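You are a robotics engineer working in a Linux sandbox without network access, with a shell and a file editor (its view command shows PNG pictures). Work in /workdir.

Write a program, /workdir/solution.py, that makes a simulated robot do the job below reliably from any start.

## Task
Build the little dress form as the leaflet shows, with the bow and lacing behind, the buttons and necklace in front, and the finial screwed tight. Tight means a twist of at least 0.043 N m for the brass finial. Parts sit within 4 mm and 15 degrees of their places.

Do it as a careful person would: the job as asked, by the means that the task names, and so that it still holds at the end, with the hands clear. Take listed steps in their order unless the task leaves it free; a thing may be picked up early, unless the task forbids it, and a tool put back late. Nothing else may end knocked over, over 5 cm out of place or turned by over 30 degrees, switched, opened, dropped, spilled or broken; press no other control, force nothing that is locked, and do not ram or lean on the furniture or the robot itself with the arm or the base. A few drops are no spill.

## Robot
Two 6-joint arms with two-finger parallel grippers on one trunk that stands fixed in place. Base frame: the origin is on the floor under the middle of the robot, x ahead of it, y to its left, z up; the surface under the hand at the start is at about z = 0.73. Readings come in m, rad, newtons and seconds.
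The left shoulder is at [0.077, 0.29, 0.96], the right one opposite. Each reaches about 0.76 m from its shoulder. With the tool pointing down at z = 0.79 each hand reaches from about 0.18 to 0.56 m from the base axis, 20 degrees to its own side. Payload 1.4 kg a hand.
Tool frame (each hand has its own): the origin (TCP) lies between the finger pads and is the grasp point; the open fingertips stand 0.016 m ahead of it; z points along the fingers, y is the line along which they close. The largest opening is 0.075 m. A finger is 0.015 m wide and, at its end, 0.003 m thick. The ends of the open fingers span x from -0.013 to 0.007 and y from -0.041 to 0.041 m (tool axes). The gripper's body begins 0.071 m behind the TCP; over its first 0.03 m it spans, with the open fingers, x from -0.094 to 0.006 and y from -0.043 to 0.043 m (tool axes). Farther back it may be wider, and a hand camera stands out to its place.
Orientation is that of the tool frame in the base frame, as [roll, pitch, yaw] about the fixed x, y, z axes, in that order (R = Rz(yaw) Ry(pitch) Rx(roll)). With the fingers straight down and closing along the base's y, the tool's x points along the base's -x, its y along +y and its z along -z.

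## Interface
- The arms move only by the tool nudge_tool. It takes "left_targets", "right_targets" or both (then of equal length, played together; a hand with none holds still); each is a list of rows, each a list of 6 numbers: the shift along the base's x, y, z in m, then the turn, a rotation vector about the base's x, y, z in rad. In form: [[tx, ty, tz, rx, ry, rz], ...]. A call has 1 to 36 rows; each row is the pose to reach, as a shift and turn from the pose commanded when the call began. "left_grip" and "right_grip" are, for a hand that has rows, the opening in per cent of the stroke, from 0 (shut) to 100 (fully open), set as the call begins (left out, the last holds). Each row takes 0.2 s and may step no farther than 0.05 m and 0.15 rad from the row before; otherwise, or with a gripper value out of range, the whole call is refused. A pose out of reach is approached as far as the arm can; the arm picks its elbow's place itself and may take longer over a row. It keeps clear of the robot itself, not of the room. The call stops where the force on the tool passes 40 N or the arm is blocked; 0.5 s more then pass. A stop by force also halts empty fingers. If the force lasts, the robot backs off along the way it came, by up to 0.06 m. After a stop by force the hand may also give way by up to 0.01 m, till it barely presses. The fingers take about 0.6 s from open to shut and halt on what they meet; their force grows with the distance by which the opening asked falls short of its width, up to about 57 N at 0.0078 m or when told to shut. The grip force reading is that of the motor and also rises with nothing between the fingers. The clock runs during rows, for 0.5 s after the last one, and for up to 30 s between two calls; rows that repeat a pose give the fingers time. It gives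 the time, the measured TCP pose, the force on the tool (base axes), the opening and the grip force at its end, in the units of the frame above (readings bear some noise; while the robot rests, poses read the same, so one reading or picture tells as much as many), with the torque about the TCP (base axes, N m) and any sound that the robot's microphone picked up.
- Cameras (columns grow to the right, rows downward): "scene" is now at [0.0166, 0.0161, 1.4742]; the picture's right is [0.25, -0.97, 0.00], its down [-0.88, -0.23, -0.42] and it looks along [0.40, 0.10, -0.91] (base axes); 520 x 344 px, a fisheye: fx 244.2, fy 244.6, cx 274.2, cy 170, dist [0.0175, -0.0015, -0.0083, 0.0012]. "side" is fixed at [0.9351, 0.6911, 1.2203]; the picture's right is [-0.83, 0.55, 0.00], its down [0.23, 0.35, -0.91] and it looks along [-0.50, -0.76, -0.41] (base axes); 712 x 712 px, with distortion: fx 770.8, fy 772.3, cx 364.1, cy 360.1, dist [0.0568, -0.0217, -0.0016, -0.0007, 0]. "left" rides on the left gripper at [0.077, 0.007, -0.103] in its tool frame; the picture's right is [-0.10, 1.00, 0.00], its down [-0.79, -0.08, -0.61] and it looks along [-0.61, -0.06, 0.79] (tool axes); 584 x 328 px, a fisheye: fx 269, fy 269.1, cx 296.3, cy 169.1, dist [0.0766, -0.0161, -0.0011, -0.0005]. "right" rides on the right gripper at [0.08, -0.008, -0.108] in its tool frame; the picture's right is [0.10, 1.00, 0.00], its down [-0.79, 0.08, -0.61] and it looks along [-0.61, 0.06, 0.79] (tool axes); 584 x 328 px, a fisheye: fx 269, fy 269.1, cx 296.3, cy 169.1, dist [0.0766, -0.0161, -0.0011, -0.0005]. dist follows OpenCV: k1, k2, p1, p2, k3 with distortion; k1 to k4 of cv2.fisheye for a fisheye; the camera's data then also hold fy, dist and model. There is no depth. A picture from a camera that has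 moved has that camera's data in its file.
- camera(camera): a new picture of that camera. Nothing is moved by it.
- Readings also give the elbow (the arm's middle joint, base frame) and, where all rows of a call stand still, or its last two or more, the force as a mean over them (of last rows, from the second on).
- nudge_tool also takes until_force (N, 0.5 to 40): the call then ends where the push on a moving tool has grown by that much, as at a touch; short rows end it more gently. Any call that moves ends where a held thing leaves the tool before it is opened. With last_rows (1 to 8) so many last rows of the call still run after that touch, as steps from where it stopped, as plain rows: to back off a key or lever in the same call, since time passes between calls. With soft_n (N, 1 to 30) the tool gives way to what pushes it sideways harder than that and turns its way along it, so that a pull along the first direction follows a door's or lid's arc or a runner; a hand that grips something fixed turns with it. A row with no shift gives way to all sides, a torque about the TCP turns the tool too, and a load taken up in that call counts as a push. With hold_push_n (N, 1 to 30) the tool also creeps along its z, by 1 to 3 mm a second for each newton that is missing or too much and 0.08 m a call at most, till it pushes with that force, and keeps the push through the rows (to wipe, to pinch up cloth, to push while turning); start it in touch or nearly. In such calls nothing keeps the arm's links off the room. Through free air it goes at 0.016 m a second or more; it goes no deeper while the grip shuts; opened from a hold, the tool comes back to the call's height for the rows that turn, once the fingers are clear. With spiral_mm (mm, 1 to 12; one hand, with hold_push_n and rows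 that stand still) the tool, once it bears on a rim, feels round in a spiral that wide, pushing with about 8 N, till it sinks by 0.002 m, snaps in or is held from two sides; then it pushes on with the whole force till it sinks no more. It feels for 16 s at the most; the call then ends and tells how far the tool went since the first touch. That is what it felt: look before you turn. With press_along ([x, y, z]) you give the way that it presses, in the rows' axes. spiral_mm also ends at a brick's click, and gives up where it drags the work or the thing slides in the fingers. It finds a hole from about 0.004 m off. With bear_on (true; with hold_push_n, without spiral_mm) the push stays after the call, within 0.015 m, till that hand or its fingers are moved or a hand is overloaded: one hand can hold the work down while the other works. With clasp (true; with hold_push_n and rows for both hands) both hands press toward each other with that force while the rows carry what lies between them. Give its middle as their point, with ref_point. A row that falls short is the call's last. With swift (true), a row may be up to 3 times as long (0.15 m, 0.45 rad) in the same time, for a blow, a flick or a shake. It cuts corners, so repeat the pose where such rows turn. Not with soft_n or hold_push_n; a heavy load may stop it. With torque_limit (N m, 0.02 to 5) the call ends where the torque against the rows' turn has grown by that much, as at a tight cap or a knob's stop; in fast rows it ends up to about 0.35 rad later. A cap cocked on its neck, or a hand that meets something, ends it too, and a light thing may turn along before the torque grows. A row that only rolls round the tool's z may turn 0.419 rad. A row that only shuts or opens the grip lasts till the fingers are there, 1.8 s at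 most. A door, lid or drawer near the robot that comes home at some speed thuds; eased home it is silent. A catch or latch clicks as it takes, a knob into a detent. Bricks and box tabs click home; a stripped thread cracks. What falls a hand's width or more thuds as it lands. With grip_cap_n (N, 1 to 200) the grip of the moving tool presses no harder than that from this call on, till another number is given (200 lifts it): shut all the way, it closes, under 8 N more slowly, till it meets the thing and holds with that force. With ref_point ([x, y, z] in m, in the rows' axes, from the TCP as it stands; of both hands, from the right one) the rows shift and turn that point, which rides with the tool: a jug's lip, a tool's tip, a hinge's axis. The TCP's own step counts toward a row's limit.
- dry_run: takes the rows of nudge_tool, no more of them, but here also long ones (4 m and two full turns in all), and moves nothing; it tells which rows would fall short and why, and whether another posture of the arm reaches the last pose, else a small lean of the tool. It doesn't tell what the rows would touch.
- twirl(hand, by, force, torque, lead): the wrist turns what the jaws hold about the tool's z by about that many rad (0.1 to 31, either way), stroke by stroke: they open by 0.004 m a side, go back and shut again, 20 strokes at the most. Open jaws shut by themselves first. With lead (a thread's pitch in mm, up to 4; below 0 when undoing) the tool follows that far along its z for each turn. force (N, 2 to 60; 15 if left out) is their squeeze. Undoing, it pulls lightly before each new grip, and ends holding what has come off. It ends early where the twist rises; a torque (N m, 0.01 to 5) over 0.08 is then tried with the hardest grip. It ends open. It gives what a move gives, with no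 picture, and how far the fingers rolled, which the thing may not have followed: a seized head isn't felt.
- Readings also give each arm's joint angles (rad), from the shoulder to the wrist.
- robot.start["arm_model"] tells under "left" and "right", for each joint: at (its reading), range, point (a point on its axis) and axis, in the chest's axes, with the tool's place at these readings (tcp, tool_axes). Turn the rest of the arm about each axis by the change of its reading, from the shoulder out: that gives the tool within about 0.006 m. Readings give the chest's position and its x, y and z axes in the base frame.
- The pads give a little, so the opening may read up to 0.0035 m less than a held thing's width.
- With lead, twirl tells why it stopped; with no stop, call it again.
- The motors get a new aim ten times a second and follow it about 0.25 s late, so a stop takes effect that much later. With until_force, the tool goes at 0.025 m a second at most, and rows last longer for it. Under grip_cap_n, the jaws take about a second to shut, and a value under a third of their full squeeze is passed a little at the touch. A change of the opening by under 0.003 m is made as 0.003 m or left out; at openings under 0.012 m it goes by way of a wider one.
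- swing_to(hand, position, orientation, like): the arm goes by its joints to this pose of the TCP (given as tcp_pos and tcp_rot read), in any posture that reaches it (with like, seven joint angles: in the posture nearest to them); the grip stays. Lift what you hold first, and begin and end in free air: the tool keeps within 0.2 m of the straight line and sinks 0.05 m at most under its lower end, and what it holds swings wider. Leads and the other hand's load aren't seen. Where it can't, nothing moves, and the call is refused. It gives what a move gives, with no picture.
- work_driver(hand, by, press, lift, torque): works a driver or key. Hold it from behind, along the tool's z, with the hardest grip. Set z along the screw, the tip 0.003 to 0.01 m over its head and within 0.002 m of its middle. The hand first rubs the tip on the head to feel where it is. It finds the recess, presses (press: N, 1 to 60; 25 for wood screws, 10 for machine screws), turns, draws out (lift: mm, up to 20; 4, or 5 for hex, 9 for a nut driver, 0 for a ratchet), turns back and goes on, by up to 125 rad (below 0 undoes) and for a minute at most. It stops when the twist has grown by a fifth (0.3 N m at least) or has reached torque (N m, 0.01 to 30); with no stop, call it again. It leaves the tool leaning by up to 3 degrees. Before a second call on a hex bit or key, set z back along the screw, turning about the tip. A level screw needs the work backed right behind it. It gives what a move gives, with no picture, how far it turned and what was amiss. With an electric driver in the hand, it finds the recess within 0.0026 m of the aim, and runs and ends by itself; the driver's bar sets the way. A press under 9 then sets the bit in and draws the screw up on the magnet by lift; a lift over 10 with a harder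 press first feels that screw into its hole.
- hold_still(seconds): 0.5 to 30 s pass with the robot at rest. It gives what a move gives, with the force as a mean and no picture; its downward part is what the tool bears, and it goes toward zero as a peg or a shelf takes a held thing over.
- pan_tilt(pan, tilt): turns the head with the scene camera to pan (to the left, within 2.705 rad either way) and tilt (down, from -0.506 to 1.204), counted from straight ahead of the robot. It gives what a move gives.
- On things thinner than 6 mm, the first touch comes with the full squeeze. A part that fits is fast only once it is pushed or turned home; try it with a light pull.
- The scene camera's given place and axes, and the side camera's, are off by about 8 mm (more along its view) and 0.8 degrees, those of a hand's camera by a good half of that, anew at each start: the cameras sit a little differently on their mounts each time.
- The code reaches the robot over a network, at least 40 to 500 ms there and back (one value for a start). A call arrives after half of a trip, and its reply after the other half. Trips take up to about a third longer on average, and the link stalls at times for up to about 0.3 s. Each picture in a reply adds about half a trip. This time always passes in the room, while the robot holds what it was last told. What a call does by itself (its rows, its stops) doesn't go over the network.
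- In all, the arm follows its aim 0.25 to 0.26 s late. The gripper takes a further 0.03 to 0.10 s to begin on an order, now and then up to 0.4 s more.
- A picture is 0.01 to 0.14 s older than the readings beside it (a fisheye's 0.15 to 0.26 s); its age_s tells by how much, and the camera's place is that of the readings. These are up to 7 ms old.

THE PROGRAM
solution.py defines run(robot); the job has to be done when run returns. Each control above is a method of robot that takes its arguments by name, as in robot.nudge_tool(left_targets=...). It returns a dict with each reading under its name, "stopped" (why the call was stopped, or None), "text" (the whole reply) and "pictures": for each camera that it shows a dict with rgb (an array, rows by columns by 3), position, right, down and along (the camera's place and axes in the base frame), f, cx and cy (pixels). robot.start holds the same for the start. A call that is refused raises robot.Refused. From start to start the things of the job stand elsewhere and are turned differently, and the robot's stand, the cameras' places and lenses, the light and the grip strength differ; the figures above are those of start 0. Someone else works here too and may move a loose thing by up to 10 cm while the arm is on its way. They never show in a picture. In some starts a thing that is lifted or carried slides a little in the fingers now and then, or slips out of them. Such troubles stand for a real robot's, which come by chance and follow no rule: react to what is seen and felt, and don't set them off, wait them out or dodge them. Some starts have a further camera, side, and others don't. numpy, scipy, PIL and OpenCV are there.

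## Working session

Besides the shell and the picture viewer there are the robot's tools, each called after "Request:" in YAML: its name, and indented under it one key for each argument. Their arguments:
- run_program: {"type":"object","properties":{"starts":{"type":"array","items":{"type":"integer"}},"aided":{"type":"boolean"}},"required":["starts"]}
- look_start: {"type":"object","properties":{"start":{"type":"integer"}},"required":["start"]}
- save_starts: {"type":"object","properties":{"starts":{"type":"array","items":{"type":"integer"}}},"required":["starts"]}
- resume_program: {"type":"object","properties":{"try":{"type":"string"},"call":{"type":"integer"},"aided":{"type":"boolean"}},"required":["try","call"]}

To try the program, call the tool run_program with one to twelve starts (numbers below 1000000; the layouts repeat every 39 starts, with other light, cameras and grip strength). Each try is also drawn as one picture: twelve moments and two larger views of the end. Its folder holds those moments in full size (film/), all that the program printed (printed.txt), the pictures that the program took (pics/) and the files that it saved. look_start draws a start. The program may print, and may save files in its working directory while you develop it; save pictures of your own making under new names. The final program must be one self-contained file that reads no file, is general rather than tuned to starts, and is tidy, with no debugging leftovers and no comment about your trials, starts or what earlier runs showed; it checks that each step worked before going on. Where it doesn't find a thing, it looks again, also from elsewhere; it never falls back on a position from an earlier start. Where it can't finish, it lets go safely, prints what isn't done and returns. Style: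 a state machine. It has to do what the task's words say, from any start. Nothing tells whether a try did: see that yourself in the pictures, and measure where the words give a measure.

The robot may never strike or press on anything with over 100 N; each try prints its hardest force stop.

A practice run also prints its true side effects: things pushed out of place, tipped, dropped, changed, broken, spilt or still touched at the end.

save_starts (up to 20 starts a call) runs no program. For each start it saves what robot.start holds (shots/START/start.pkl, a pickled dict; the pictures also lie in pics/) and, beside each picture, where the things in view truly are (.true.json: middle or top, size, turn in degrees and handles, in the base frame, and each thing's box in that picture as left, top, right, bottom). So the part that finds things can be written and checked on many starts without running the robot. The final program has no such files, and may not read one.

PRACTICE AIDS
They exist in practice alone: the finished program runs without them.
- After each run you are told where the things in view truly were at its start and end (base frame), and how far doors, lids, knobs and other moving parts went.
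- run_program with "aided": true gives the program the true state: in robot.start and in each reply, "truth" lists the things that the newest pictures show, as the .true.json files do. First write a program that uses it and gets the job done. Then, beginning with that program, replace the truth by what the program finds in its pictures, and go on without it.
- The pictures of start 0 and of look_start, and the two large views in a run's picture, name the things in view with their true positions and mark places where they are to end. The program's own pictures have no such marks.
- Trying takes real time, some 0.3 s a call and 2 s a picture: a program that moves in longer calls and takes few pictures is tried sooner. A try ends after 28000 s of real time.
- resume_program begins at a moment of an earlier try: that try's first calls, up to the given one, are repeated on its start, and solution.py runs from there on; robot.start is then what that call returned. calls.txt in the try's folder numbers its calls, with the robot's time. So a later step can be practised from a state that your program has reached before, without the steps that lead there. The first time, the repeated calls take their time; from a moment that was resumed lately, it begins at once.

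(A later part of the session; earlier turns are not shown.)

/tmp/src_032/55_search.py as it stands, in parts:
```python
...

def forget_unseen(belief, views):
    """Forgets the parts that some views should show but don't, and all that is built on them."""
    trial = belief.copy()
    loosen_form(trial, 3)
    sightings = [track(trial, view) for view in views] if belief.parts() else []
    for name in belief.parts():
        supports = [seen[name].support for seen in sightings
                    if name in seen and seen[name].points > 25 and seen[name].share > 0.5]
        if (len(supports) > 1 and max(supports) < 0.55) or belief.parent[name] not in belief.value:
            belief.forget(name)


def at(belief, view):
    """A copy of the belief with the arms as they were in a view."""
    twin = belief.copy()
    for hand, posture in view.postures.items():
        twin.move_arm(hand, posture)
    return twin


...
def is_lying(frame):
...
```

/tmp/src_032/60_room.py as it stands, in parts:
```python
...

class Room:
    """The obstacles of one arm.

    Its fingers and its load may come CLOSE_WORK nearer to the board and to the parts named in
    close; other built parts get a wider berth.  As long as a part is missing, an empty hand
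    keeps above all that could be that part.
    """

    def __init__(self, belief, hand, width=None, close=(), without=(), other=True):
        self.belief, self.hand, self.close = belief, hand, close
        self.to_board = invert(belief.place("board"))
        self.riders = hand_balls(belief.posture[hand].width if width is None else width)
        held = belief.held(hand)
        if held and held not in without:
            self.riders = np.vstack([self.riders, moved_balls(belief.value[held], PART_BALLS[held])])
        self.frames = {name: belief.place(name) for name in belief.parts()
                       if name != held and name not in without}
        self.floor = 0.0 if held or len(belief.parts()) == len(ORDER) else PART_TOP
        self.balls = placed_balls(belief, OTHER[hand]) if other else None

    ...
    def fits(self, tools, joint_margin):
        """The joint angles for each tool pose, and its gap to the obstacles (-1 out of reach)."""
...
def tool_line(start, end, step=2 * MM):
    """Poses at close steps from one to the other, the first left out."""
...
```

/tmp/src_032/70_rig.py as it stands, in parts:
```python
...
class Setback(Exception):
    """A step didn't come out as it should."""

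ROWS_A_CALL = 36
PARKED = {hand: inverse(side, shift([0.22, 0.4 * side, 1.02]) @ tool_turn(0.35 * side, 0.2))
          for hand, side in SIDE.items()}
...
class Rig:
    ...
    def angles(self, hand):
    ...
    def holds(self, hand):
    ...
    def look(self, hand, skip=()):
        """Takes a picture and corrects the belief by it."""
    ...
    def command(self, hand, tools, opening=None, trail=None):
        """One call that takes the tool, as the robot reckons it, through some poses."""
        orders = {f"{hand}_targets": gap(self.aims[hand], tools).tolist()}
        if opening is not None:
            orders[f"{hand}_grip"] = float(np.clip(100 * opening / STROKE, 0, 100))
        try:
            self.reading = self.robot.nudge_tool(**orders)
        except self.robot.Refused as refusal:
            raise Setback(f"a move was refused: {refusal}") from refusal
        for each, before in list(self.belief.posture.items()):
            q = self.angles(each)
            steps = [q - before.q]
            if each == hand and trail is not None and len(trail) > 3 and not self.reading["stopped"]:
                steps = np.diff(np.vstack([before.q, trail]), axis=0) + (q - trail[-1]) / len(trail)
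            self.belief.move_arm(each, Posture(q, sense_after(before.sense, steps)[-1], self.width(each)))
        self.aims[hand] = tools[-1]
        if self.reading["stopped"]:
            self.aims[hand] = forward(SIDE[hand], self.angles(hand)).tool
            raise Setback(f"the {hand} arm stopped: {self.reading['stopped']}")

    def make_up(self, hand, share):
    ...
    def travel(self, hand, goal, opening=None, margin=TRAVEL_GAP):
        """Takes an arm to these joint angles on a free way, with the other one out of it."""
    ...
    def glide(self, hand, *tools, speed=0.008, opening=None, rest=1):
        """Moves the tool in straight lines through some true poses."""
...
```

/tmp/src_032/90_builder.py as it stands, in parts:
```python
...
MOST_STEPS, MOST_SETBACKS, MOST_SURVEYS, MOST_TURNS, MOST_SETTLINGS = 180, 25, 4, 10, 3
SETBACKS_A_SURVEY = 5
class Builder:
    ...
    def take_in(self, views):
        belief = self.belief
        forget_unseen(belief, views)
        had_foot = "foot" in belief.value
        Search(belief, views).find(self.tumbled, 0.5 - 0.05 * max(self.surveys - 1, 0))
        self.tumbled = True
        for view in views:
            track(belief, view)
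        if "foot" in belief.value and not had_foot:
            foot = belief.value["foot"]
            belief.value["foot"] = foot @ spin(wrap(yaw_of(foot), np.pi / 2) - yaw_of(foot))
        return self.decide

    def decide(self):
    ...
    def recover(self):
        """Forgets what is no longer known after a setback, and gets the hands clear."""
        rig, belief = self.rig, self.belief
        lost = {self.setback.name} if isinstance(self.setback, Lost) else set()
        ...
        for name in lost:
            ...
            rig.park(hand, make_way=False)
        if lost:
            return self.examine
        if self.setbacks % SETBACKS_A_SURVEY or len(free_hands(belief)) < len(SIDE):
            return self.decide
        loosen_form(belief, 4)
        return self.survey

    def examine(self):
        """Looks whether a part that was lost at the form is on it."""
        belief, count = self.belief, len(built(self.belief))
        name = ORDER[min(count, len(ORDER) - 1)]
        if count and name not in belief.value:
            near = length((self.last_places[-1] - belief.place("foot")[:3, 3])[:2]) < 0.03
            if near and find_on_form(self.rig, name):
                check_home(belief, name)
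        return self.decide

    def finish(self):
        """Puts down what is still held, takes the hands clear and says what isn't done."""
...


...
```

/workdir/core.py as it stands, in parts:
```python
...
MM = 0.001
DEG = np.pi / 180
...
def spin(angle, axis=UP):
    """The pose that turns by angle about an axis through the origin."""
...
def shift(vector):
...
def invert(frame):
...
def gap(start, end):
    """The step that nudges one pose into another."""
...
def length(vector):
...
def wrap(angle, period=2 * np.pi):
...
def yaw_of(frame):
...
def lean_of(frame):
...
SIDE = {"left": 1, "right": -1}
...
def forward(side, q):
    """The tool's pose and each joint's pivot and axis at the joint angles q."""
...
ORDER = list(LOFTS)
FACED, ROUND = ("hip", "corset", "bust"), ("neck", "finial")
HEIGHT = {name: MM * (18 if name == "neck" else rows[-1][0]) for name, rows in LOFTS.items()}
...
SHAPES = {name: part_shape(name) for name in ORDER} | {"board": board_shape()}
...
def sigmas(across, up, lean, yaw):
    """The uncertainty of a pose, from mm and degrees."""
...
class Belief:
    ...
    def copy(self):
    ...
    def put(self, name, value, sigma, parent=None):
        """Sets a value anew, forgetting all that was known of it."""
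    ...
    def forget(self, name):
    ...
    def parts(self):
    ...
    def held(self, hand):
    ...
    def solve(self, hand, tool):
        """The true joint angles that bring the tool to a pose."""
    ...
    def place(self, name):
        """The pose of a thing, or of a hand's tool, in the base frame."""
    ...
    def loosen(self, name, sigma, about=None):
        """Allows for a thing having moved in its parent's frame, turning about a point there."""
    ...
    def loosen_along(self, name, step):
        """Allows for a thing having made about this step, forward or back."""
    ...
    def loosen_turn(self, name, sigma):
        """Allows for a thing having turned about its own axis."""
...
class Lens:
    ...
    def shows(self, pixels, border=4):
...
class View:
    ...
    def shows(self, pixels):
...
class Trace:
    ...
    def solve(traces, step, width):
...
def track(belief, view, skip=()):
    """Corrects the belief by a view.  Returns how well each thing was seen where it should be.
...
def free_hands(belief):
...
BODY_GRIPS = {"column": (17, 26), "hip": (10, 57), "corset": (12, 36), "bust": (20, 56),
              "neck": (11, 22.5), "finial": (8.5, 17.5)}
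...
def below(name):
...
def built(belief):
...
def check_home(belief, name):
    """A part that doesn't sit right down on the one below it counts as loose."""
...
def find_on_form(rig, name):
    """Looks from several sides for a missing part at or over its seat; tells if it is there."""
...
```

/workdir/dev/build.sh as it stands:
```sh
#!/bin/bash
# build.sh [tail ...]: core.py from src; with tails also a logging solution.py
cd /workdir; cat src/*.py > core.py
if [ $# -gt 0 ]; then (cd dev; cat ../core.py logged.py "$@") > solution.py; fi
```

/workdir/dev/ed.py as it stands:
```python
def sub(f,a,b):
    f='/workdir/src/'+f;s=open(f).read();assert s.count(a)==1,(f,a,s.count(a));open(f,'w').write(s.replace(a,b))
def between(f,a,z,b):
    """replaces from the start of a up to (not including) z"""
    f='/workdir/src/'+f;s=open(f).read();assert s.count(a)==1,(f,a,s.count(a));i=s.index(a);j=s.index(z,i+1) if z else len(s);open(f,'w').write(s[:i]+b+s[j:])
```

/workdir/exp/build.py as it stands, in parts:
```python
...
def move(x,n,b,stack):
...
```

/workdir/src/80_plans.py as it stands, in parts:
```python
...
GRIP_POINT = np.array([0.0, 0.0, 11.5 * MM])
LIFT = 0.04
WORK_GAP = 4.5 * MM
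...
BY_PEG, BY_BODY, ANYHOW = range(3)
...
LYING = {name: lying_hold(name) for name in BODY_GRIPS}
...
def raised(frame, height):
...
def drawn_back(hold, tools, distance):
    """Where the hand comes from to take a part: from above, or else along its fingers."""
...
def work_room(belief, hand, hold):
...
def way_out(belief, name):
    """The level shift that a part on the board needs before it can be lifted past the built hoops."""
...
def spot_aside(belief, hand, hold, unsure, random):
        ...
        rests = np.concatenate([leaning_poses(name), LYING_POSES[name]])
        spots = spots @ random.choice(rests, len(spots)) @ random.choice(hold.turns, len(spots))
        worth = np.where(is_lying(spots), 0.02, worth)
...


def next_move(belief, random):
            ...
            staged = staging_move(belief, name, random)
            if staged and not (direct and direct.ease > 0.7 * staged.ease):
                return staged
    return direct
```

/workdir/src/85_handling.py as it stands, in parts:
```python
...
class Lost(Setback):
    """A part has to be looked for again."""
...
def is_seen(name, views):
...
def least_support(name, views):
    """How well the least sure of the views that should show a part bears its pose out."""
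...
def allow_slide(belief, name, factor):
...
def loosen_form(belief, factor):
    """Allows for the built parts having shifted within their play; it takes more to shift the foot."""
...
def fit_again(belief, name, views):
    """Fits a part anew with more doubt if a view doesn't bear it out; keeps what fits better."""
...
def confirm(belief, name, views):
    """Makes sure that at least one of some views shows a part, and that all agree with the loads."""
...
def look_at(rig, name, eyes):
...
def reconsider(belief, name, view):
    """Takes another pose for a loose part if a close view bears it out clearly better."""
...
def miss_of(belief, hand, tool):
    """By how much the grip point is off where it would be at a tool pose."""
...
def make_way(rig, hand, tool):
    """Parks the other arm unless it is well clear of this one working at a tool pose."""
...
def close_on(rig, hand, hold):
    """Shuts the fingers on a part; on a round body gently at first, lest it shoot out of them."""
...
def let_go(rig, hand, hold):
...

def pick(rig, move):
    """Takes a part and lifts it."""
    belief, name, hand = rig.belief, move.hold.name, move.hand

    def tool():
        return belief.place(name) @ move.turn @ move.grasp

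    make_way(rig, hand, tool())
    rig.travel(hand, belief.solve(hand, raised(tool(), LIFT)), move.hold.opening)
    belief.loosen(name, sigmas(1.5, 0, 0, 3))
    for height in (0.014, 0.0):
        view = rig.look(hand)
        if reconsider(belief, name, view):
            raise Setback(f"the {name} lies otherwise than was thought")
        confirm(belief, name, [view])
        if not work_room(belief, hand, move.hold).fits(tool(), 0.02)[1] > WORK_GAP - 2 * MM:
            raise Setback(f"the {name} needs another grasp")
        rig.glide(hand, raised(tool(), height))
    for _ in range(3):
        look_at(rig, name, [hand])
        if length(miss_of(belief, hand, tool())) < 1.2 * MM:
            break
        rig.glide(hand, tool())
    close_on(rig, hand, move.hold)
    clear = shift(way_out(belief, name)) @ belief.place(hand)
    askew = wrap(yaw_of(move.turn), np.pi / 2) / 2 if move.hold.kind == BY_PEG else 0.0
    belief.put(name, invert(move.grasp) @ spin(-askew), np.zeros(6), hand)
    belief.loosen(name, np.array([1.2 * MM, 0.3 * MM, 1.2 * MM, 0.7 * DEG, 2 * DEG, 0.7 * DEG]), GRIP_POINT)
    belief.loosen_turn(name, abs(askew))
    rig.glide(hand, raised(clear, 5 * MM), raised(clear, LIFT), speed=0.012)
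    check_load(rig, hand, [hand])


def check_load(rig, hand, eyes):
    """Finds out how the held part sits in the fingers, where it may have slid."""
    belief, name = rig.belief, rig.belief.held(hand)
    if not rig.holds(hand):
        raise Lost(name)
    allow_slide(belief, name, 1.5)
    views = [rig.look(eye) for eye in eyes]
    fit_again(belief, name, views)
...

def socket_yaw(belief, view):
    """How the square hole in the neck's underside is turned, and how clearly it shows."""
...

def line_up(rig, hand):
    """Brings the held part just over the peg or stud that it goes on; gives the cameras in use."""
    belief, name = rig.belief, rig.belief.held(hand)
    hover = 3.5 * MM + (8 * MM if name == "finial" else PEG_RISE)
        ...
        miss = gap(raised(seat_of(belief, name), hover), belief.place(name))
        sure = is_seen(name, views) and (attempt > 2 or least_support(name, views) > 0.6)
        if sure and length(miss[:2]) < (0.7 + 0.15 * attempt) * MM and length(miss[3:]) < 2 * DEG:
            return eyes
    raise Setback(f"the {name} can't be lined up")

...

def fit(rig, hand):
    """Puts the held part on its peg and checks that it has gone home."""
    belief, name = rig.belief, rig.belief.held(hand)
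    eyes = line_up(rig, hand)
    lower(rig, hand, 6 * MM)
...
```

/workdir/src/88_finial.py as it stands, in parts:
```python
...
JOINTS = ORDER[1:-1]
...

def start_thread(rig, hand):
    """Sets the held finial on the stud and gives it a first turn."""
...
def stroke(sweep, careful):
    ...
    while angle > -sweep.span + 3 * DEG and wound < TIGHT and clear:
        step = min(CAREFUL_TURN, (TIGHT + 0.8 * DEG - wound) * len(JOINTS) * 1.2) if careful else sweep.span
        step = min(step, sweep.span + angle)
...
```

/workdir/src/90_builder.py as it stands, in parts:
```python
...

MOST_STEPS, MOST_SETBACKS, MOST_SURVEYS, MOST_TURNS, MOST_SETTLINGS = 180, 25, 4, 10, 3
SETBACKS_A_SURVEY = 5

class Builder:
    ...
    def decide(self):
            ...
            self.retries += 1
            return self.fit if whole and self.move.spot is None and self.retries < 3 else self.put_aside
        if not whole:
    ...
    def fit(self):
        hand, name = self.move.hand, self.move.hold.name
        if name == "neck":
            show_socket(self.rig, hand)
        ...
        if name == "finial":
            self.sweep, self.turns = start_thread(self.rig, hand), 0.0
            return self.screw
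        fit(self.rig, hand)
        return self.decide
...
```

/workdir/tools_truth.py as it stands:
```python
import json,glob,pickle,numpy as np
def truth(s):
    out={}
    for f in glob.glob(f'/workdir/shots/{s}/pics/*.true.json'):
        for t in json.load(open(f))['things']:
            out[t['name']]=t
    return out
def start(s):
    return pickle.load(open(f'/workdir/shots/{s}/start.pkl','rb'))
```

```bash
cd /workdir/dev && python3 - <<'EOF'
from ed import *
# ---- rig
sub('70_rig.py','''ROWS_A_CALL = 36
''','''ROWS_A_CALL, ROW_SHIFT, ROW_TURN = 36, 0.049, 0.148
HELD_BACK = 6 * DEG
''')
sub('70_rig.py','''        orders = {f"{hand}_targets": gap(self.aims[hand], tools).tolist()}
''','''        first = gap(self.aims[hand], tools[0])
        if length(first[:3]) > ROW_SHIFT or length(first[3:]) > ROW_TURN:
            self.command(hand, tool_line(self.aims[hand], tools[0], 0.02))
        orders = {f"{hand}_targets": gap(self.aims[hand], tools).tolist()}
''')
sub('70_rig.py','''        if self.reading["stopped"]:
            self.aims[hand] = forward(SIDE[hand], self.angles(hand)).tool
            raise Setback(f"the {hand} arm stopped: {self.reading['stopped']}")
''','''        if self.reading["stopped"] or "out of reach" in self.reading["text"]:
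            self.aims[hand] = forward(SIDE[hand], self.angles(hand)).tool
            raise Setback(f"the {hand} arm stopped: {self.reading['stopped'] or 'out of reach'}")
        if trail is not None and abs(self.angles(hand) - trail[-1]).max() > HELD_BACK:
            raise Setback(f"the {hand} arm is held back")
''')
# ---- plans
sub('80_plans.py','''random.choice(hold.turns, len(spots))''','''random.choice(LYING[name].turns, len(spots))''')
sub('80_plans.py','''            if staged and not (direct and direct.ease > 0.7 * staged.ease):
''','''            if staged and not (direct and (direct.ease > 0.7 * staged.ease or staged.hold.kind == ANYHOW)):
''')
# ---- handling
between('85_handling.py','def pick(rig, move):','def socket_yaw','''def pick(rig, move):
    """Takes a part and lifts it."""
    belief, hold, name, hand = rig.belief, move.hold, move.hold.name, move.hand

    def tool(distance=0.0):
        return drawn_back(hold, belief.place(name) @ move.turn @ move.grasp, distance)

    make_way(rig, hand, tool())
    rig.travel(hand, belief.solve(hand, tool(LIFT)), hold.opening)
    belief.loosen(name, sigmas(1.5, 0, 0, 3))
    for distance in (0.014, 0.0):
        view = rig.look(hand)
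        if reconsider(belief, name, view):
            raise Setback(f"the {name} lies otherwise than was thought")
        confirm(belief, name, [view])
        if not work_room(belief, hand, hold).fits(tool(), 0.02)[1] > WORK_GAP - 2 * MM:
            raise Setback(f"the {name} needs another grasp")
        rig.glide(hand, tool(distance))
    for _ in range(3):
        look_at(rig, name, [hand])
        if length(miss_of(belief, hand, tool())) < 1.2 * MM:
            break
        rig.glide(hand, tool())
    close_on(rig, hand, hold)
    clear = shift(way_out(belief, name)) @ belief.place(hand)
    askew = wrap(yaw_of(move.turn), np.pi / 2) / 2 if hold.kind == BY_PEG else 0.0
    belief.put(name, invert(move.grasp) @ spin(-askew), np.zeros(6), hand)
    belief.loosen(name, np.array([1.2 * MM, 0.3 * MM, 1.2 * MM, 0.7 * DEG, 2 * DEG, 0.7 * DEG]), GRIP_POINT)
    belief.loosen_turn(name, abs(askew))
    if hold.kind == ANYHOW:
        belief.loosen_along(name, np.r_[0, 0, 0, 10 * DEG * clear[2, :3]])
    rig.glide(hand, raised(clear, 5 * MM), drawn_back(hold, clear, LIFT), speed=0.012)
    sees_load(rig, hand, [hand])


def sees_load(rig, hand, eyes):
    """Finds out how the held part sits in the fingers, where it may have slid; tells if that shows."""
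    belief, name = rig.belief, rig.belief.held(hand)
    if not rig.holds(hand):
        raise Lost(name)
    allow_slide(belief, name, 1.5)
    views = [rig.look(eye) for eye in eyes]
    fit_again(belief, name, views)
    return is_seen(name, views)


def check_load(rig, hand, eyes):
    if not sees_load(rig, hand, eyes):
        raise Setback(f"the {rig.belief.held(hand)} has slid in the fingers")


def put_down(rig, move):
    """Sets the held part on the board, at the move's spot."""
    belief, hold, name, hand = rig.belief, move.hold, move.hold.name, move.hand
    spot = invert(belief.place("board")) @ move.spot

    def tool():
        return belief.place("board") @ spot @ invert(belief.value[name])

    make_way(rig, hand, tool())
    rig.travel(hand, belief.solve(hand, drawn_back(hold, tool(), LIFT)))
    leeway = 0.3 * MM if sees_load(rig, hand, [hand]) else 3 * MM
    rig.glide(hand, raised(tool(), 8 * MM), speed=0.012)
    rig.look(hand)
    rig.glide(hand, raised(tool(), leeway), speed=0.004)
    let_go(rig, hand, hold)
    if is_lying(spot):
        belief.put(name, spot, sigmas(3, 0.5, 2, 8), "board")
    else:
        rest = shift(spot[:3, 3] * (1, 1, 0)) @ spin(yaw_of(spot))
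        belief.put(name, rest, sigmas(1.5 + 10 * lean_of(spot), 0.2, 0.2, 0 if name in ROUND else 3), "board")
    rig.glide(hand, drawn_back(hold, belief.place(hand), LIFT), speed=0.012)
    look_at(rig, name, [hand])


''')
sub('85_handling.py','''        sure = is_seen(name, views) and (attempt > 2 or least_support(name, views) > 0.6)
''','''        sure = is_seen(name, views) and (attempt > 2 or least_support(name, views) > 0.6)
        if name in ROUND and not lenient:
            sure = sure and all(name in view.seen and view.seen[name].support > 0.68 for view in views[1:])
''')
sub('85_handling.py','''def line_up(rig, hand):
    """Brings the held part just over the peg or stud that it goes on; gives the cameras in use."""
''','''def line_up(rig, hand, lenient):
    """Brings the held part just over the peg or stud that it goes on; gives the cameras in use.

    Unless lenient, a small part has to show well to the other hand's camera too.
    """
''')
sub('85_handling.py','''def fit(rig, hand):''','''def fit(rig, hand, lenient):''')
sub('85_handling.py','''    eyes = line_up(rig, hand)''','''    eyes = line_up(rig, hand, lenient)''')
sub('88_finial.py','''def start_thread(rig, hand):''','''def start_thread(rig, hand, lenient):''')
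sub('88_finial.py','''    line_up(rig, hand)''','''    line_up(rig, hand, lenient)''')
sub('88_finial.py','''len(JOINTS) * 1.2) if careful''','''len(JOINTS)) if careful''')
sub('90_builder.py','''        hand, name = self.move.hand, self.move.hold.name
''','''        hand, name, lenient = self.move.hand, self.move.hold.name, self.retries == MOST_RETRIES
''')
sub('90_builder.py','''start_thread(self.rig, hand)''','''start_thread(self.rig, hand, lenient)''')
sub('90_builder.py','''        fit(self.rig, hand)''','''        fit(self.rig, hand, lenient)''')
sub('90_builder.py','''self.retries < 3 else''','''self.retries <= MOST_RETRIES else''')
sub('90_builder.py','''MOST_STEPS, MOST_SETBACKS, MOST_SURVEYS, MOST_TURNS, MOST_SETTLINGS = 180, 25, 4, 10, 3
''','''MOST_STEPS, MOST_SETBACKS, MOST_SURVEYS, MOST_RETRIES, MOST_TURNS, MOST_SETTLINGS = 180, 25, 4, 2, 10, 3
''')
# ---- forgetting
between('55_search.py','def forget_unseen','def at(belief','''def forget_unseen(belief, views):
    """Forgets the parts that some views should show but don't, unless another is built on them."""
    trial = belief.copy()
    loosen_form(trial, 3)
    sightings = [track(trial, view) for view in views] if belief.parts() else []
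    for name in reversed(belief.parts()):
        supports = [seen[name].support for seen in sightings
                    if name in seen and seen[name].points > 25 and seen[name].share > 0.5]
        if len(supports) > 1 and max(supports) < 0.55 and name not in belief.parent.values():
            belief.forget(name)


''')
sub('60_room.py','''    close; other built parts get a wider berth.  As long as a part is missing, an empty hand
    keeps above all that could be that part.
''','''    close; other built parts get a wider berth.  As long as a part is missing, an empty hand
    keeps above all that could be that part, and clear of its seat.
''')
sub('60_room.py','''        self.floor = 0.0''','''        for lower, name in zip(ORDER, ORDER[1:]):
            if name not in belief.value and lower in self.frames and belief.parent.get(lower) != "board" * (lower != "foot"):
                self.frames[name] = raised(self.frames[lower], HEIGHT[lower])
        self.floor = 0.0''')
EOF
grep -n "parent\[name\] in ORDER" ../src/60_room.py
```

```text
103:            padding = STACK_PADDING if self.belief.parent[name] in ORDER else 0.0
```

```bash
cd /workdir/dev && python3 - <<'EOF'
from ed import *
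between('55_search.py','def forget_unseen','def at(belief','''def forget_unseen(belief, views):
    """Forgets the parts that some views should show but don't, nor anything that is built on them."""
    trial, stack = belief.copy(), built(belief)
    loosen_form(trial, 3)
    sightings = [track(trial, view) for view in views] if belief.parts() else []
    for name in belief.parts():
        witnesses = stack[stack.index(name):] if name in stack else [name]
        supports = [seen[each].support for seen in sightings for each in witnesses
                    if each in seen and seen[each].points > 25 and seen[each].share > 0.5]
        if (len(supports) > 1 and max(supports) < 0.55) or belief.parent[name] not in belief.value:
            belief.forget(name)


''')
between('60_room.py','''        for lower, name in zip(ORDER''','''        self.floor = 0.0''','')
sub('60_room.py','''                       if name != held and name not in without}
''','''                       if name != held and name not in without} | empty_seats(belief)
''')
sub('60_room.py','''self.belief.parent[name] in ORDER else''','''self.belief.parent.get(name) in ORDER else''')
sub('60_room.py','''class Room:''','''def empty_seats(belief):
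    """Where on the form the next parts would be, as far as they are missing."""
    stack, seats = built(belief), {}
    for name in takewhile(lambda name: name not in belief.value, ORDER[len(stack):] if stack else ()):
        seats[name] = raised(seats[below(name)] if seats else belief.place(stack[-1]), HEIGHT[below(name)])
    return seats


class Room:''')
between('90_builder.py','''        if lost:
            return self.examine''','''    def finish(self)''','''        if lost:
            foot = belief.place("foot")[:3, 3] if "foot" in belief.value else np.inf
            return self.examine if length((self.last_places[-1] - foot)[:2]) < 0.03 else self.decide
        if self.setbacks % SETBACKS_A_SURVEY or len(free_hands(belief)) < len(SIDE):
            return self.decide
        loosen_form(belief, 4)
        return self.survey

    def examine(self):
        """Looks whether the next part, if it is missing, is on the form after all."""
        name = next(iter(empty_seats(self.belief)), None)
        if name is None or not find_on_form(self.rig, name):
            return self.decide
        check_home(self.belief, name)
        return self.examine

''')
sub('90_builder.py','''            belief.value["foot"] = foot @ spin(wrap(yaw_of(foot), np.pi / 2) - yaw_of(foot))
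        return self.decide
''','''            belief.value["foot"] = foot @ spin(wrap(yaw_of(foot), np.pi / 2) - yaw_of(foot))
        return self.examine if self.surveys > 1 else self.decide
''')
EOF
sed -n 1,30p ../src/10_geometry.py; cat t_plan.py; cat t_lying.py | head -40
```

```text
"""Builds the little dress form with two arms and their hand cameras.

The program keeps one Gaussian belief over the errors of both arms and the poses of the
board and of all parts.  Every picture corrects it by the edges of the parts' known shapes.
A planner picks hand, grasp and path on that belief, and a state machine (class Builder)
takes the steps of the leaflet, checking each of them before it goes on.
"""
import copy
from collections import namedtuple

import cv2
import numpy as np
from scipy import ndimage
from scipy.sparse import csgraph
from scipy.spatial.transform import Rotation

cv2.setNumThreads(1)

MM = 0.001
DEG = np.pi / 180
UP = np.array([0.0, 0.0, 1.0])


# ---------------------------------------------------------------------------------------
# Rigid motions.  A pose is a 4 x 4 matrix; all helpers take stacks of them, too.
# ---------------------------------------------------------------------------------------

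def rot(vector):
    vector = np.array(vector, float)
    return Rotation.from_rotvec(vector.reshape(-1, 3)).as_matrix().reshape(vector.shape + (3,))
from util import *
import tools_truth as tt
def truth_belief(s):
    T={TN[n]:t for n,t in tt.truth(s).items() if n in TN};b=Belief()
    for h in SIDE: b.move_arm(h,Posture(PARKED[h],np.zeros(6),STROKE))
    B=tpose(T['board']) if 'board' in T else tpose(T['foot'])@shift([0,.03,0]);B[2,3]=BOARD_TOP;b.put('board',B,np.zeros(6))
    for n in ORDER:
        X=invert(B)@tpose(T[n]);t=T[n]
        if 3<t['tilt']<60:
            spot=X[:2,3];beyond=abs(spot)-BOARD_HALF;out=np.r_[np.sign(spot)*(beyond==beyond.max()),0]
            X=shift(np.r_[spot,-.003])@spin(t['tilt']*DEG,np.cross(UP,out))@pose(X[:3,:3])
        b.put(n,X,np.zeros(6),'board')
    return b
def tilt_of(T): return np.degrees(np.arctan2(-T[2,0],-T[2,2]))
def sk(m):
    a=round(np.degrees(wrap(yaw_of(m.turn),np.pi/2)));return f'[SK{a}]' if a and m.hold.name not in ROUND else ''
if __name__=='__main__':
  for s in map(int,sys.argv[1:]):
    b=truth_belief(s);o=[];t0=time.time();R=np.random.default_rng(0)
    for n in ORDER[:0:-1]:
        for k in range(3):
            m=direct_move(b,n)
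            if m is None or m.ease<EASY_ENOUGH:
                t1=time.time();m2=staging_move(b,n,R)
                if m2 is None: o.append(f'{n[:3]} NOSTAGE({m.ease if m else 0:.2f})');break
                o.append(f'{n[:3]}>{m2.hand[0]}{tilt_of(b.place(n)@m2.turn@m2.grasp):.0f}/{tilt_of(m2.spot@m2.grasp):.0f}:{m2.ease:.2f}{sk(m2)}({time.time()-t1:.0f}s)')
                X=m2.spot
                if lean_of(X)<1: X=shift(np.r_[X[:2,3],BOARD_TOP])@spin(yaw_of(X))
                b.put(n,invert(b.place('board'))@X,np.zeros(6),'board')
    o.append('||')
    for n in ORDER[1:]:
        m=direct_move(b,n);o.append(f'{m.hand[0]}{tilt_of(m.grasp):.0f}:{m.ease:.1f}{sk(m)}' if m else n[:3]+':NONE')
    print(s,' '.join(o),f'{time.time()-t0:.0f}s')
from t_plan import *
def case(seed):
    R=np.random.default_rng(seed);s=int(R.integers(39));b=truth_belief(s)
    name=['column','hip','corset','bust','neck','finial'][seed%6]
    for n in ORDER[1:ORDER.index(name)]: b.put(n,shift(HEIGHT[below(n)]*UP),np.zeros(6),below(n))
    foot=b.value['foot'][:2,3];origin=b.value[name][:2,3]
    while True:
        xy=foot+(origin-foot)*R.random()**2+R.normal(size=2)*.08
        X=shift(np.r_[xy,0])@spin(R.random()*2*np.pi)@LYING_POSES[name][R.integers(len(LYING_POSES[name]))]
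        if (abs(xy)<BAIZE_HALF-.01).all() and all(length(xy-b.value[n][:2,3])>RADIUS[n]+RADIUS[name]+.003 for n in b.parts() if b.parent[n]=='board' and n!=name): break
    b.put(name,X,np.zeros(6),'board');return s,name,b,R
def solve(b,name,R):
    o=[]
    for k in range(4):
        m=staging_move(b,name,R)
        if m is None: return False,o
        if not is_lying(m.spot): o.append(f'{m.hand[0]}{m.ease:.2f}');return True,o
        o.append(f'({m.hand[0]}{m.ease:.2f})');b.put(name,invert(b.place('board'))@m.spot,np.zeros(6),'board')
    return False,o
if __name__=='__main__':
    ok={}
    for seed in (range(*map(int,sys.argv[1].split(':'))) if ':' in sys.argv[1] else map(int,sys.argv[1:])):
        s,name,b,R=case(seed);P=b.place(name);c=carry(P,HEIGHT[name]/2*UP);t0=time.time()
        d=length((c-b.place('foot')[:3,3])[:2]);r=min(length((c-arm_base(x))[:2]) for x in (1,-1))
        good,o=solve(b,name,R);ok.setdefault(name,[]).append(good)
        print(seed,s,name,c[:2],f'foot {d:.3f} reach {r:.2f} lean {np.degrees(lean_of(P)):.0f} dir {np.degrees(np.arctan2(P[1,2],P[0,2])):.0f}','OK' if good else 'FAIL',*o,f'{time.time()-t0:.0f}s',flush=True)
    print({n:f'{sum(x)}/{len(x)}' for n,x in ok.items()})
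```

```bash
cd /workdir/dev && python3 - <<'EOF'
from ed import *
sub('10_geometry.py','''from collections import namedtuple
''','''from collections import namedtuple
from itertools import takewhile
''')
EOF
cd .. && bash dev/build.sh x_full.py && cd dev && export OMP_NUM_THREADS=1 OPENBLAS_NUM_THREADS=1 && python3 - <<'EOF'
from util import *
for n in BODY_GRIPS:
    r=SHAPES[n].rows*1000
    print(n,HEIGHT[n],'least',1.3*r[:2,2].min(), 'min depth',2*r[:,2].min())
    print('   ',[tuple(np.round(x[:3],1)) for x in r][::max(1,len(r)//12)])
EOF
```

```text
column 0.03 least 16.77 min depth 9.000000000000002
    [(np.float64(0.0), np.float64(12.9), np.float64(12.9)), (np.float64(2.3), np.float64(12.9), np.float64(12.9)), (np.float64(5.3), np.float64(11.1), np.float64(11.1)), (np.float64(13.6), np.float64(10.7), np.float64(10.7)), (np.float64(18.8), np.float64(13.3), np.float64(13.3)), (np.float64(22.4), np.float64(11.2), np.float64(11.2)), (np.float64(26.8), np.float64(10.1), np.float64(10.1)), (np.float64(29.3), np.float64(11.8), np.float64(11.8)), (np.float64(30.0), np.float64(11.8), np.float64(11.8)), (np.float64(30.0), np.float64(4.5), np.float64(4.5)), (np.float64(41.0), np.float64(4.5), np.float64(4.5))]
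hip 0.028 least 28.990000000000002 min depth 9.000000000000002
    [(np.float64(0.0), np.float64(28.2), np.float64(22.3)), (np.float64(5.4), np.float64(29.1), np.float64(23.9)), (np.float64(13.5), np.float64(27.3), np.float64(22.2)), (np.float64(21.7), np.float64(22.7), np.float64(17.8)), (np.float64(28.0), np.float64(19.1), np.float64(14.6)), (np.float64(28.0), np.float64(4.5), np.float64(4.5)), (np.float64(39.0), np.float64(4.5), np.float64(4.5))]
corset 0.032 least 16.900000000000002 min depth 9.000000000000002
    [(np.float64(0.0), np.float64(18.9), np.float64(14.5)), (np.float64(8.8), np.float64(16.8), np.float64(13.0)), (np.float64(20.9), np.float64(20.3), np.float64(15.8)), (np.float64(32.0), np.float64(23.8), np.float64(18.9)), (np.float64(32.0), np.float64(4.5), np.float64(4.5)), (np.float64(43.0), np.float64(4.5), np.float64(4.5))]
bust 0.034 least 24.44 min depth 9.000000000000002
    [(np.float64(0.0), np.float64(23.7), np.float64(18.8)), (np.float64(4.9), np.float64(24.1), np.float64(20.0)), (np.float64(12.6), np.float64(25.5), np.float64(18.4)), (np.float64(19.3), np.float64(27.7), np.float64(16.1)), (np.float64(24.8), np.float64(28.4), np.float64(13.6)), (np.float64(31.2), np.float64(17.3), np.float64(11.3)), (np.float64(34.0), np.float64(9.7), np.float64(10.3)), (np.float64(34.0), np.float64(4.5), np.float64(4.5)), (np.float64(45.0), np.float64(4.5), np.float64(4.5))]
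neck 0.018000000000000002 least 12.740000000000002 min depth 3.8
    [(np.float64(0.0), np.float64(10.6), np.float64(10.6)), (np.float64(6.1), np.float64(9.8), np.float64(9.8)), (np.float64(12.0), np.float64(10.2), np.float64(10.2)), (np.float64(14.4), np.float64(11.4), np.float64(11.4)), (np.float64(17.1), np.float64(11.4), np.float64(11.4)), (np.float64(17.5), np.float64(2.8), np.float64(2.8)), (np.float64(24.6), np.float64(2.9), np.float64(2.9)), (np.float64(26.0), np.float64(1.9), np.float64(1.9))]
finial 0.0216 least 11.05 min depth 3.4
    [(np.float64(0.0), np.float64(8.5), np.float64(8.5)), (np.float64(9.8), np.float64(8.5), np.float64(8.5)), (np.float64(9.9), np.float64(4.6), np.float64(4.6)), (np.float64(13.7), np.float64(7.8), np.float64(7.8)), (np.float64(17.4), np.float64(6.6), np.float64(6.6)), (np.float64(21.6), np.float64(1.7), np.float64(1.7))]
```

```bash
cd /workdir/dev && export OMP_NUM_THREADS=1 OPENBLAS_NUM_THREADS=1 && (timeout 560 python3 t_plan.py $(seq 0 19) > /tmp/p1.txt 2>&1 & timeout 560 python3 t_plan.py $(seq 20 38) > /tmp/p2.txt 2>&1; wait); cat /tmp/p1.txt /tmp/p2.txt
```

```text
0 fin>r45/-24:0.29(1s) nec>l30/30:0.89(2s) bus>l60/60:0.02[SK30](0s) || l30:1.0 l56:0.2[SK10] r30:1.0 l35:1.0 r35:0.3 r30:1.0 r30:1.0 r40:0.9 r45:0.7 5s
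1 fin>r30/-39:0.26(1s) || l30:1.0 l30:1.0 r30:1.0 l30:1.0 r30:1.0 l30:1.0 l35:0.6 r30:1.0 r40:0.9 3s
2 fin>r45/-24:0.26(2s) bus>l40/40:0.89(1s) || l30:1.0 l45:0.8 r30:1.0 l30:1.0 r40:0.3 r30:1.0 r30:1.0 r35:1.0 r45:0.7 5s
3 fin>r45/-24:0.30(1s) nec>l30/30:1.00(4s) || l30:1.0 l40:0.9 r30:1.0 l30:1.0 r35:0.9 r30:1.0 l35:1.0 r30:1.0 r45:0.8 8s
4 fin>l30/-39:0.06(2s) bus>l30/30:1.00(1s) || l30:1.0 l30:1.0 l30:1.0 l30:1.0 r40:0.4 r30:1.0 l30:1.0 r30:1.0 l45:0.8 6s
5 lar>r45/45:0.07[SK-20](1s) || l30:1.0 r30:1.0 r30:1.0 l35:1.0 r20:0.6 r30:1.0 l45:0.8 r35:1.0 r40:0.6 4s
6 fin>r30/30:0.29(9s) fin>r-22/46:0.29(1s) bus>r30/30:1.00(2s) cor>r30/30:1.00(1s) || l30:1.0 l56:0.5 r30:1.0 l35:1.0 r35:0.3 r30:1.0 r30:1.0 r40:0.9 r45:0.7 16s
7 fin>r45/-24:0.37(2s) bus>l30/30:0.99(1s) || l30:1.0 r40:0.9 r30:1.0 r30:1.0 r25:0.8 r30:1.0 r25:1.0 r30:1.0 r35:1.0 6s
8 fin>l-22/46:0.34(2s) bus>l30/30:1.00(1s) cor>l30/30:1.00(2s) || l30:1.0 l30:1.0 r30:1.0 l30:1.0 l30:1.0 l30:1.0 l30:1.0 r35:1.0 r40:0.9 8s
9 fin>l45/-25:0.20(2s) bus>l40/40:0.89(1s) hip>l30/30:1.00(1s) || l30:1.0 l40:0.9 r30:1.0 l30:1.0 r30:1.0 r30:1.0 r30:1.0 r40:0.2 r45:0.8 7s
10 fin>l-22/47:0.29(2s) || l30:1.0 l30:1.0 r30:1.0 l30:1.0 r10:0.2 l30:1.0 r30:0.5 r30:1.0 r40:0.9 5s
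11 fin>l-22/46:0.27(2s) hip>l30/30:1.00(2s) || l30:1.0 l40:0.9 l30:1.0 l30:1.0 r30:1.0 r30:1.0 l45:0.8 l45:0.8 l45:0.7 7s
12 fin>l-22/46:0.28(2s) || l30:1.0 l40:0.9 l30:1.0 l30:1.0 r25:1.0 r35:1.0 l35:1.0 l35:0.9 l45:0.7 5s
13 fin>l-22/49:0.09(1s) lar>r45/45:0.07[SK-20](1s) || l30:1.0 r30:1.0 r30:1.0 l35:1.0 r30:1.0 r30:1.0 r58:0.4 r35:1.0 r40:0.9 5s
14 fin>r45/-24:0.30(1s) || l30:1.0 l40:0.9 r30:1.0 l30:1.0 r30:0.9 r30:1.0 l35:1.0 r30:1.0 r45:0.8 4s
15 fin>r45/-24:0.37(2s) || l30:1.0 r30:1.0 r30:1.0 l30:1.0 r15:0.5 r30:1.0 r50:0.5 r30:0.3 r35:1.0 4s
16 fin>r37/-31:0.32(1s) nec>l30/30:0.97(3s) bus>l30/30:0.96(2s) hip>r30/30:1.00(2s) || l30:1.0 l30:1.0 r30:1.0 l30:1.0 r30:1.0 l30:1.0 l35:1.0 r30:1.0 r35:0.9 10s
17 fin>l-22/46:0.34(1s) || l30:1.0 r35:1.0 r30:1.0 l30:1.0 r25:1.0 r30:1.0 l35:0.2[SK-10] r30:1.0 r40:0.9 3s
18 fin>l37/-32:0.11(1s) || l30:1.0 l30:1.0 r30:1.0 l30:1.0 r30:1.0 r30:1.0 l25:0.7 r35:1.0 l45:0.7 3s
19 fin>r37/-31:0.24(1s) bus>l30/30:1.00(0s) || l30:1.0 l30:1.0 r30:1.0 l30:1.0 l40:0.5 r30:1.0 l30:1.0 r40:0.2 r35:1.0 4s
20 fin>l-22/46:0.30(2s) hip>l30/30:1.00(2s) || l30:1.0 l40:0.9 r30:1.0 l30:1.0 r30:1.0 r30:1.0 l54:0.5 r35:0.3 r45:0.8 7s
21 fin>l45/-24:0.32(2s) hip>r30/30:1.00(1s) || l30:1.0 l35:1.0 l30:1.0 l30:1.0 r30:1.0 r30:1.0 l25:1.0 r35:0.9 r40:0.8 6s
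22 fin>r45/-24:0.28(2s) bus>l30/30:1.00(1s) hip>l30/30:1.00(2s) || l30:1.0 l40:0.9 l30:1.0 l30:1.0 r30:1.0 r35:1.0 l30:1.0 r45:0.6 l45:0.7 8s
23 fin>l30/30:0.35(11s) fin>r-22/46:0.35(1s) || l35:1.0 r35:1.0 r30:1.0 l30:1.0 l30:0.8 r30:1.0 l35:1.0 r30:0.5 r35:0.9 15s
24 fin>l30/30:0.34(11s) fin>r-22/46:0.34(2s) nec>l30/30:0.90(4s) bus>l35/35:0.89(1s) hip>l30/30:1.00(1s) || l30:1.0 l35:1.0 l30:1.0 l30:1.0 l30:1.0 r30:1.0 r30:1.0 r35:0.9 r40:0.9 22s
25 fin>l30/30:0.30(10s) fin>r45/-24:0.30(2s) bus>l50/50:0.67(1s) hip>l30/30:1.00(2s) || l30:1.0 l40:0.9 r30:1.0 l30:1.0 l30:1.0 r30:1.0 r30:1.0 r30:1.0 r45:0.8 17s
26 fin>l-22/46:0.26(1s) bus>l45/45:0.79(1s) || l30:1.0 l45:0.2[SK-10] r30:1.0 l30:1.0 l30:1.0 r30:1.0 r30:1.0 r35:1.0 r50:0.7 5s
27 fin>l15/15:0.07(8s) fin>l-22/46:0.34(1s) sma>l30/30:1.00(7s) || l30:1.0 l30:1.0 r30:1.0 l30:1.0 r30:1.0 r30:1.0 r45:0.7 r30:1.0 r40:0.9 19s
28 fin>l45/-24:0.27(2s) bus>l35/35:0.91(1s) || l30:1.0 l40:0.9 r30:1.0 l30:1.0 r30:1.0 r30:1.0 r30:1.0 l40:0.9 l45:0.7 6s
29 bus>l30/30:1.00(1s) || l30:1.0 l30:1.0 r30:1.0 l30:1.0 r30:0.6 r30:1.0 r30:1.0 r30:1.0 l50:0.7 5s
30 fin>l-22/46:0.13(1s) bus>l30/30:1.00(0s) || l40:0.9 l30:1.0 r30:1.0 l30:1.0 r25:0.9 r30:1.0 l30:1.0 r30:1.0 r40:0.9 5s
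31 fin>r-22/46:0.30(2s) bus>l30/30:0.44(0s) || l30:1.0 l40:0.9 r30:1.0 l30:1.0 l30:1.0 r30:1.0 r30:1.0 r40:0.3 r45:0.8 6s
32 fin>l30/30:0.35(11s) fin>r45/-24:0.35(2s) bus>l30/30:1.00(1s) || l30:1.0 l30:1.0 r30:1.0 l30:1.0 r30:0.7 r30:1.0 l30:1.0 r30:1.0 r35:0.9 17s
33 fin>r30/-42:0.24(2s) || l30:1.0 l30:1.0 r25:1.0 l30:1.0 r30:0.7 r30:1.0 l30:1.0 r40:0.2 r40:0.9 5s
34 fin>r37/-32:0.31(2s) nec>l30/30:1.00(3s) bus>l30/30:1.00(1s) || l30:1.0 l30:1.0 r15:0.8 l30:1.0 r5:0.6 r30:1.0 l30:1.0 r30:1.0 r30:0.9 9s
35 fin>r30/-39:0.08(2s) || l30:1.0 l30:1.0 r30:1.0 l30:1.0 l30:1.0 l30:1.0 l35:1.0 r30:0.6 r40:0.9 6s
36 nec>l30/30:0.89(5s) hip>l37/20:0.60(1s) || l30:1.0 l40:0.9 r30:1.0 l30:1.0 r30:1.0 r30:1.0 l52:0.6 l40:0.9 l45:0.7 8s
37 fin>r30/30:0.36(6s) fin>r-22/47:0.33(1s) || l30:1.0 l30:1.0 r30:1.0 l30:1.0 r30:1.0 r30:1.0 l25:0.1[SK10] r30:1.0 r35:0.9 8s
38 fin>r-22/46:0.36(1s) bus>l30/30:1.00(0s) || l30:1.0 l30:1.0 r30:1.0 l30:1.0 r10:0.3 r30:1.0 l30:1.0 r30:1.0 r35:0.9 4s
```

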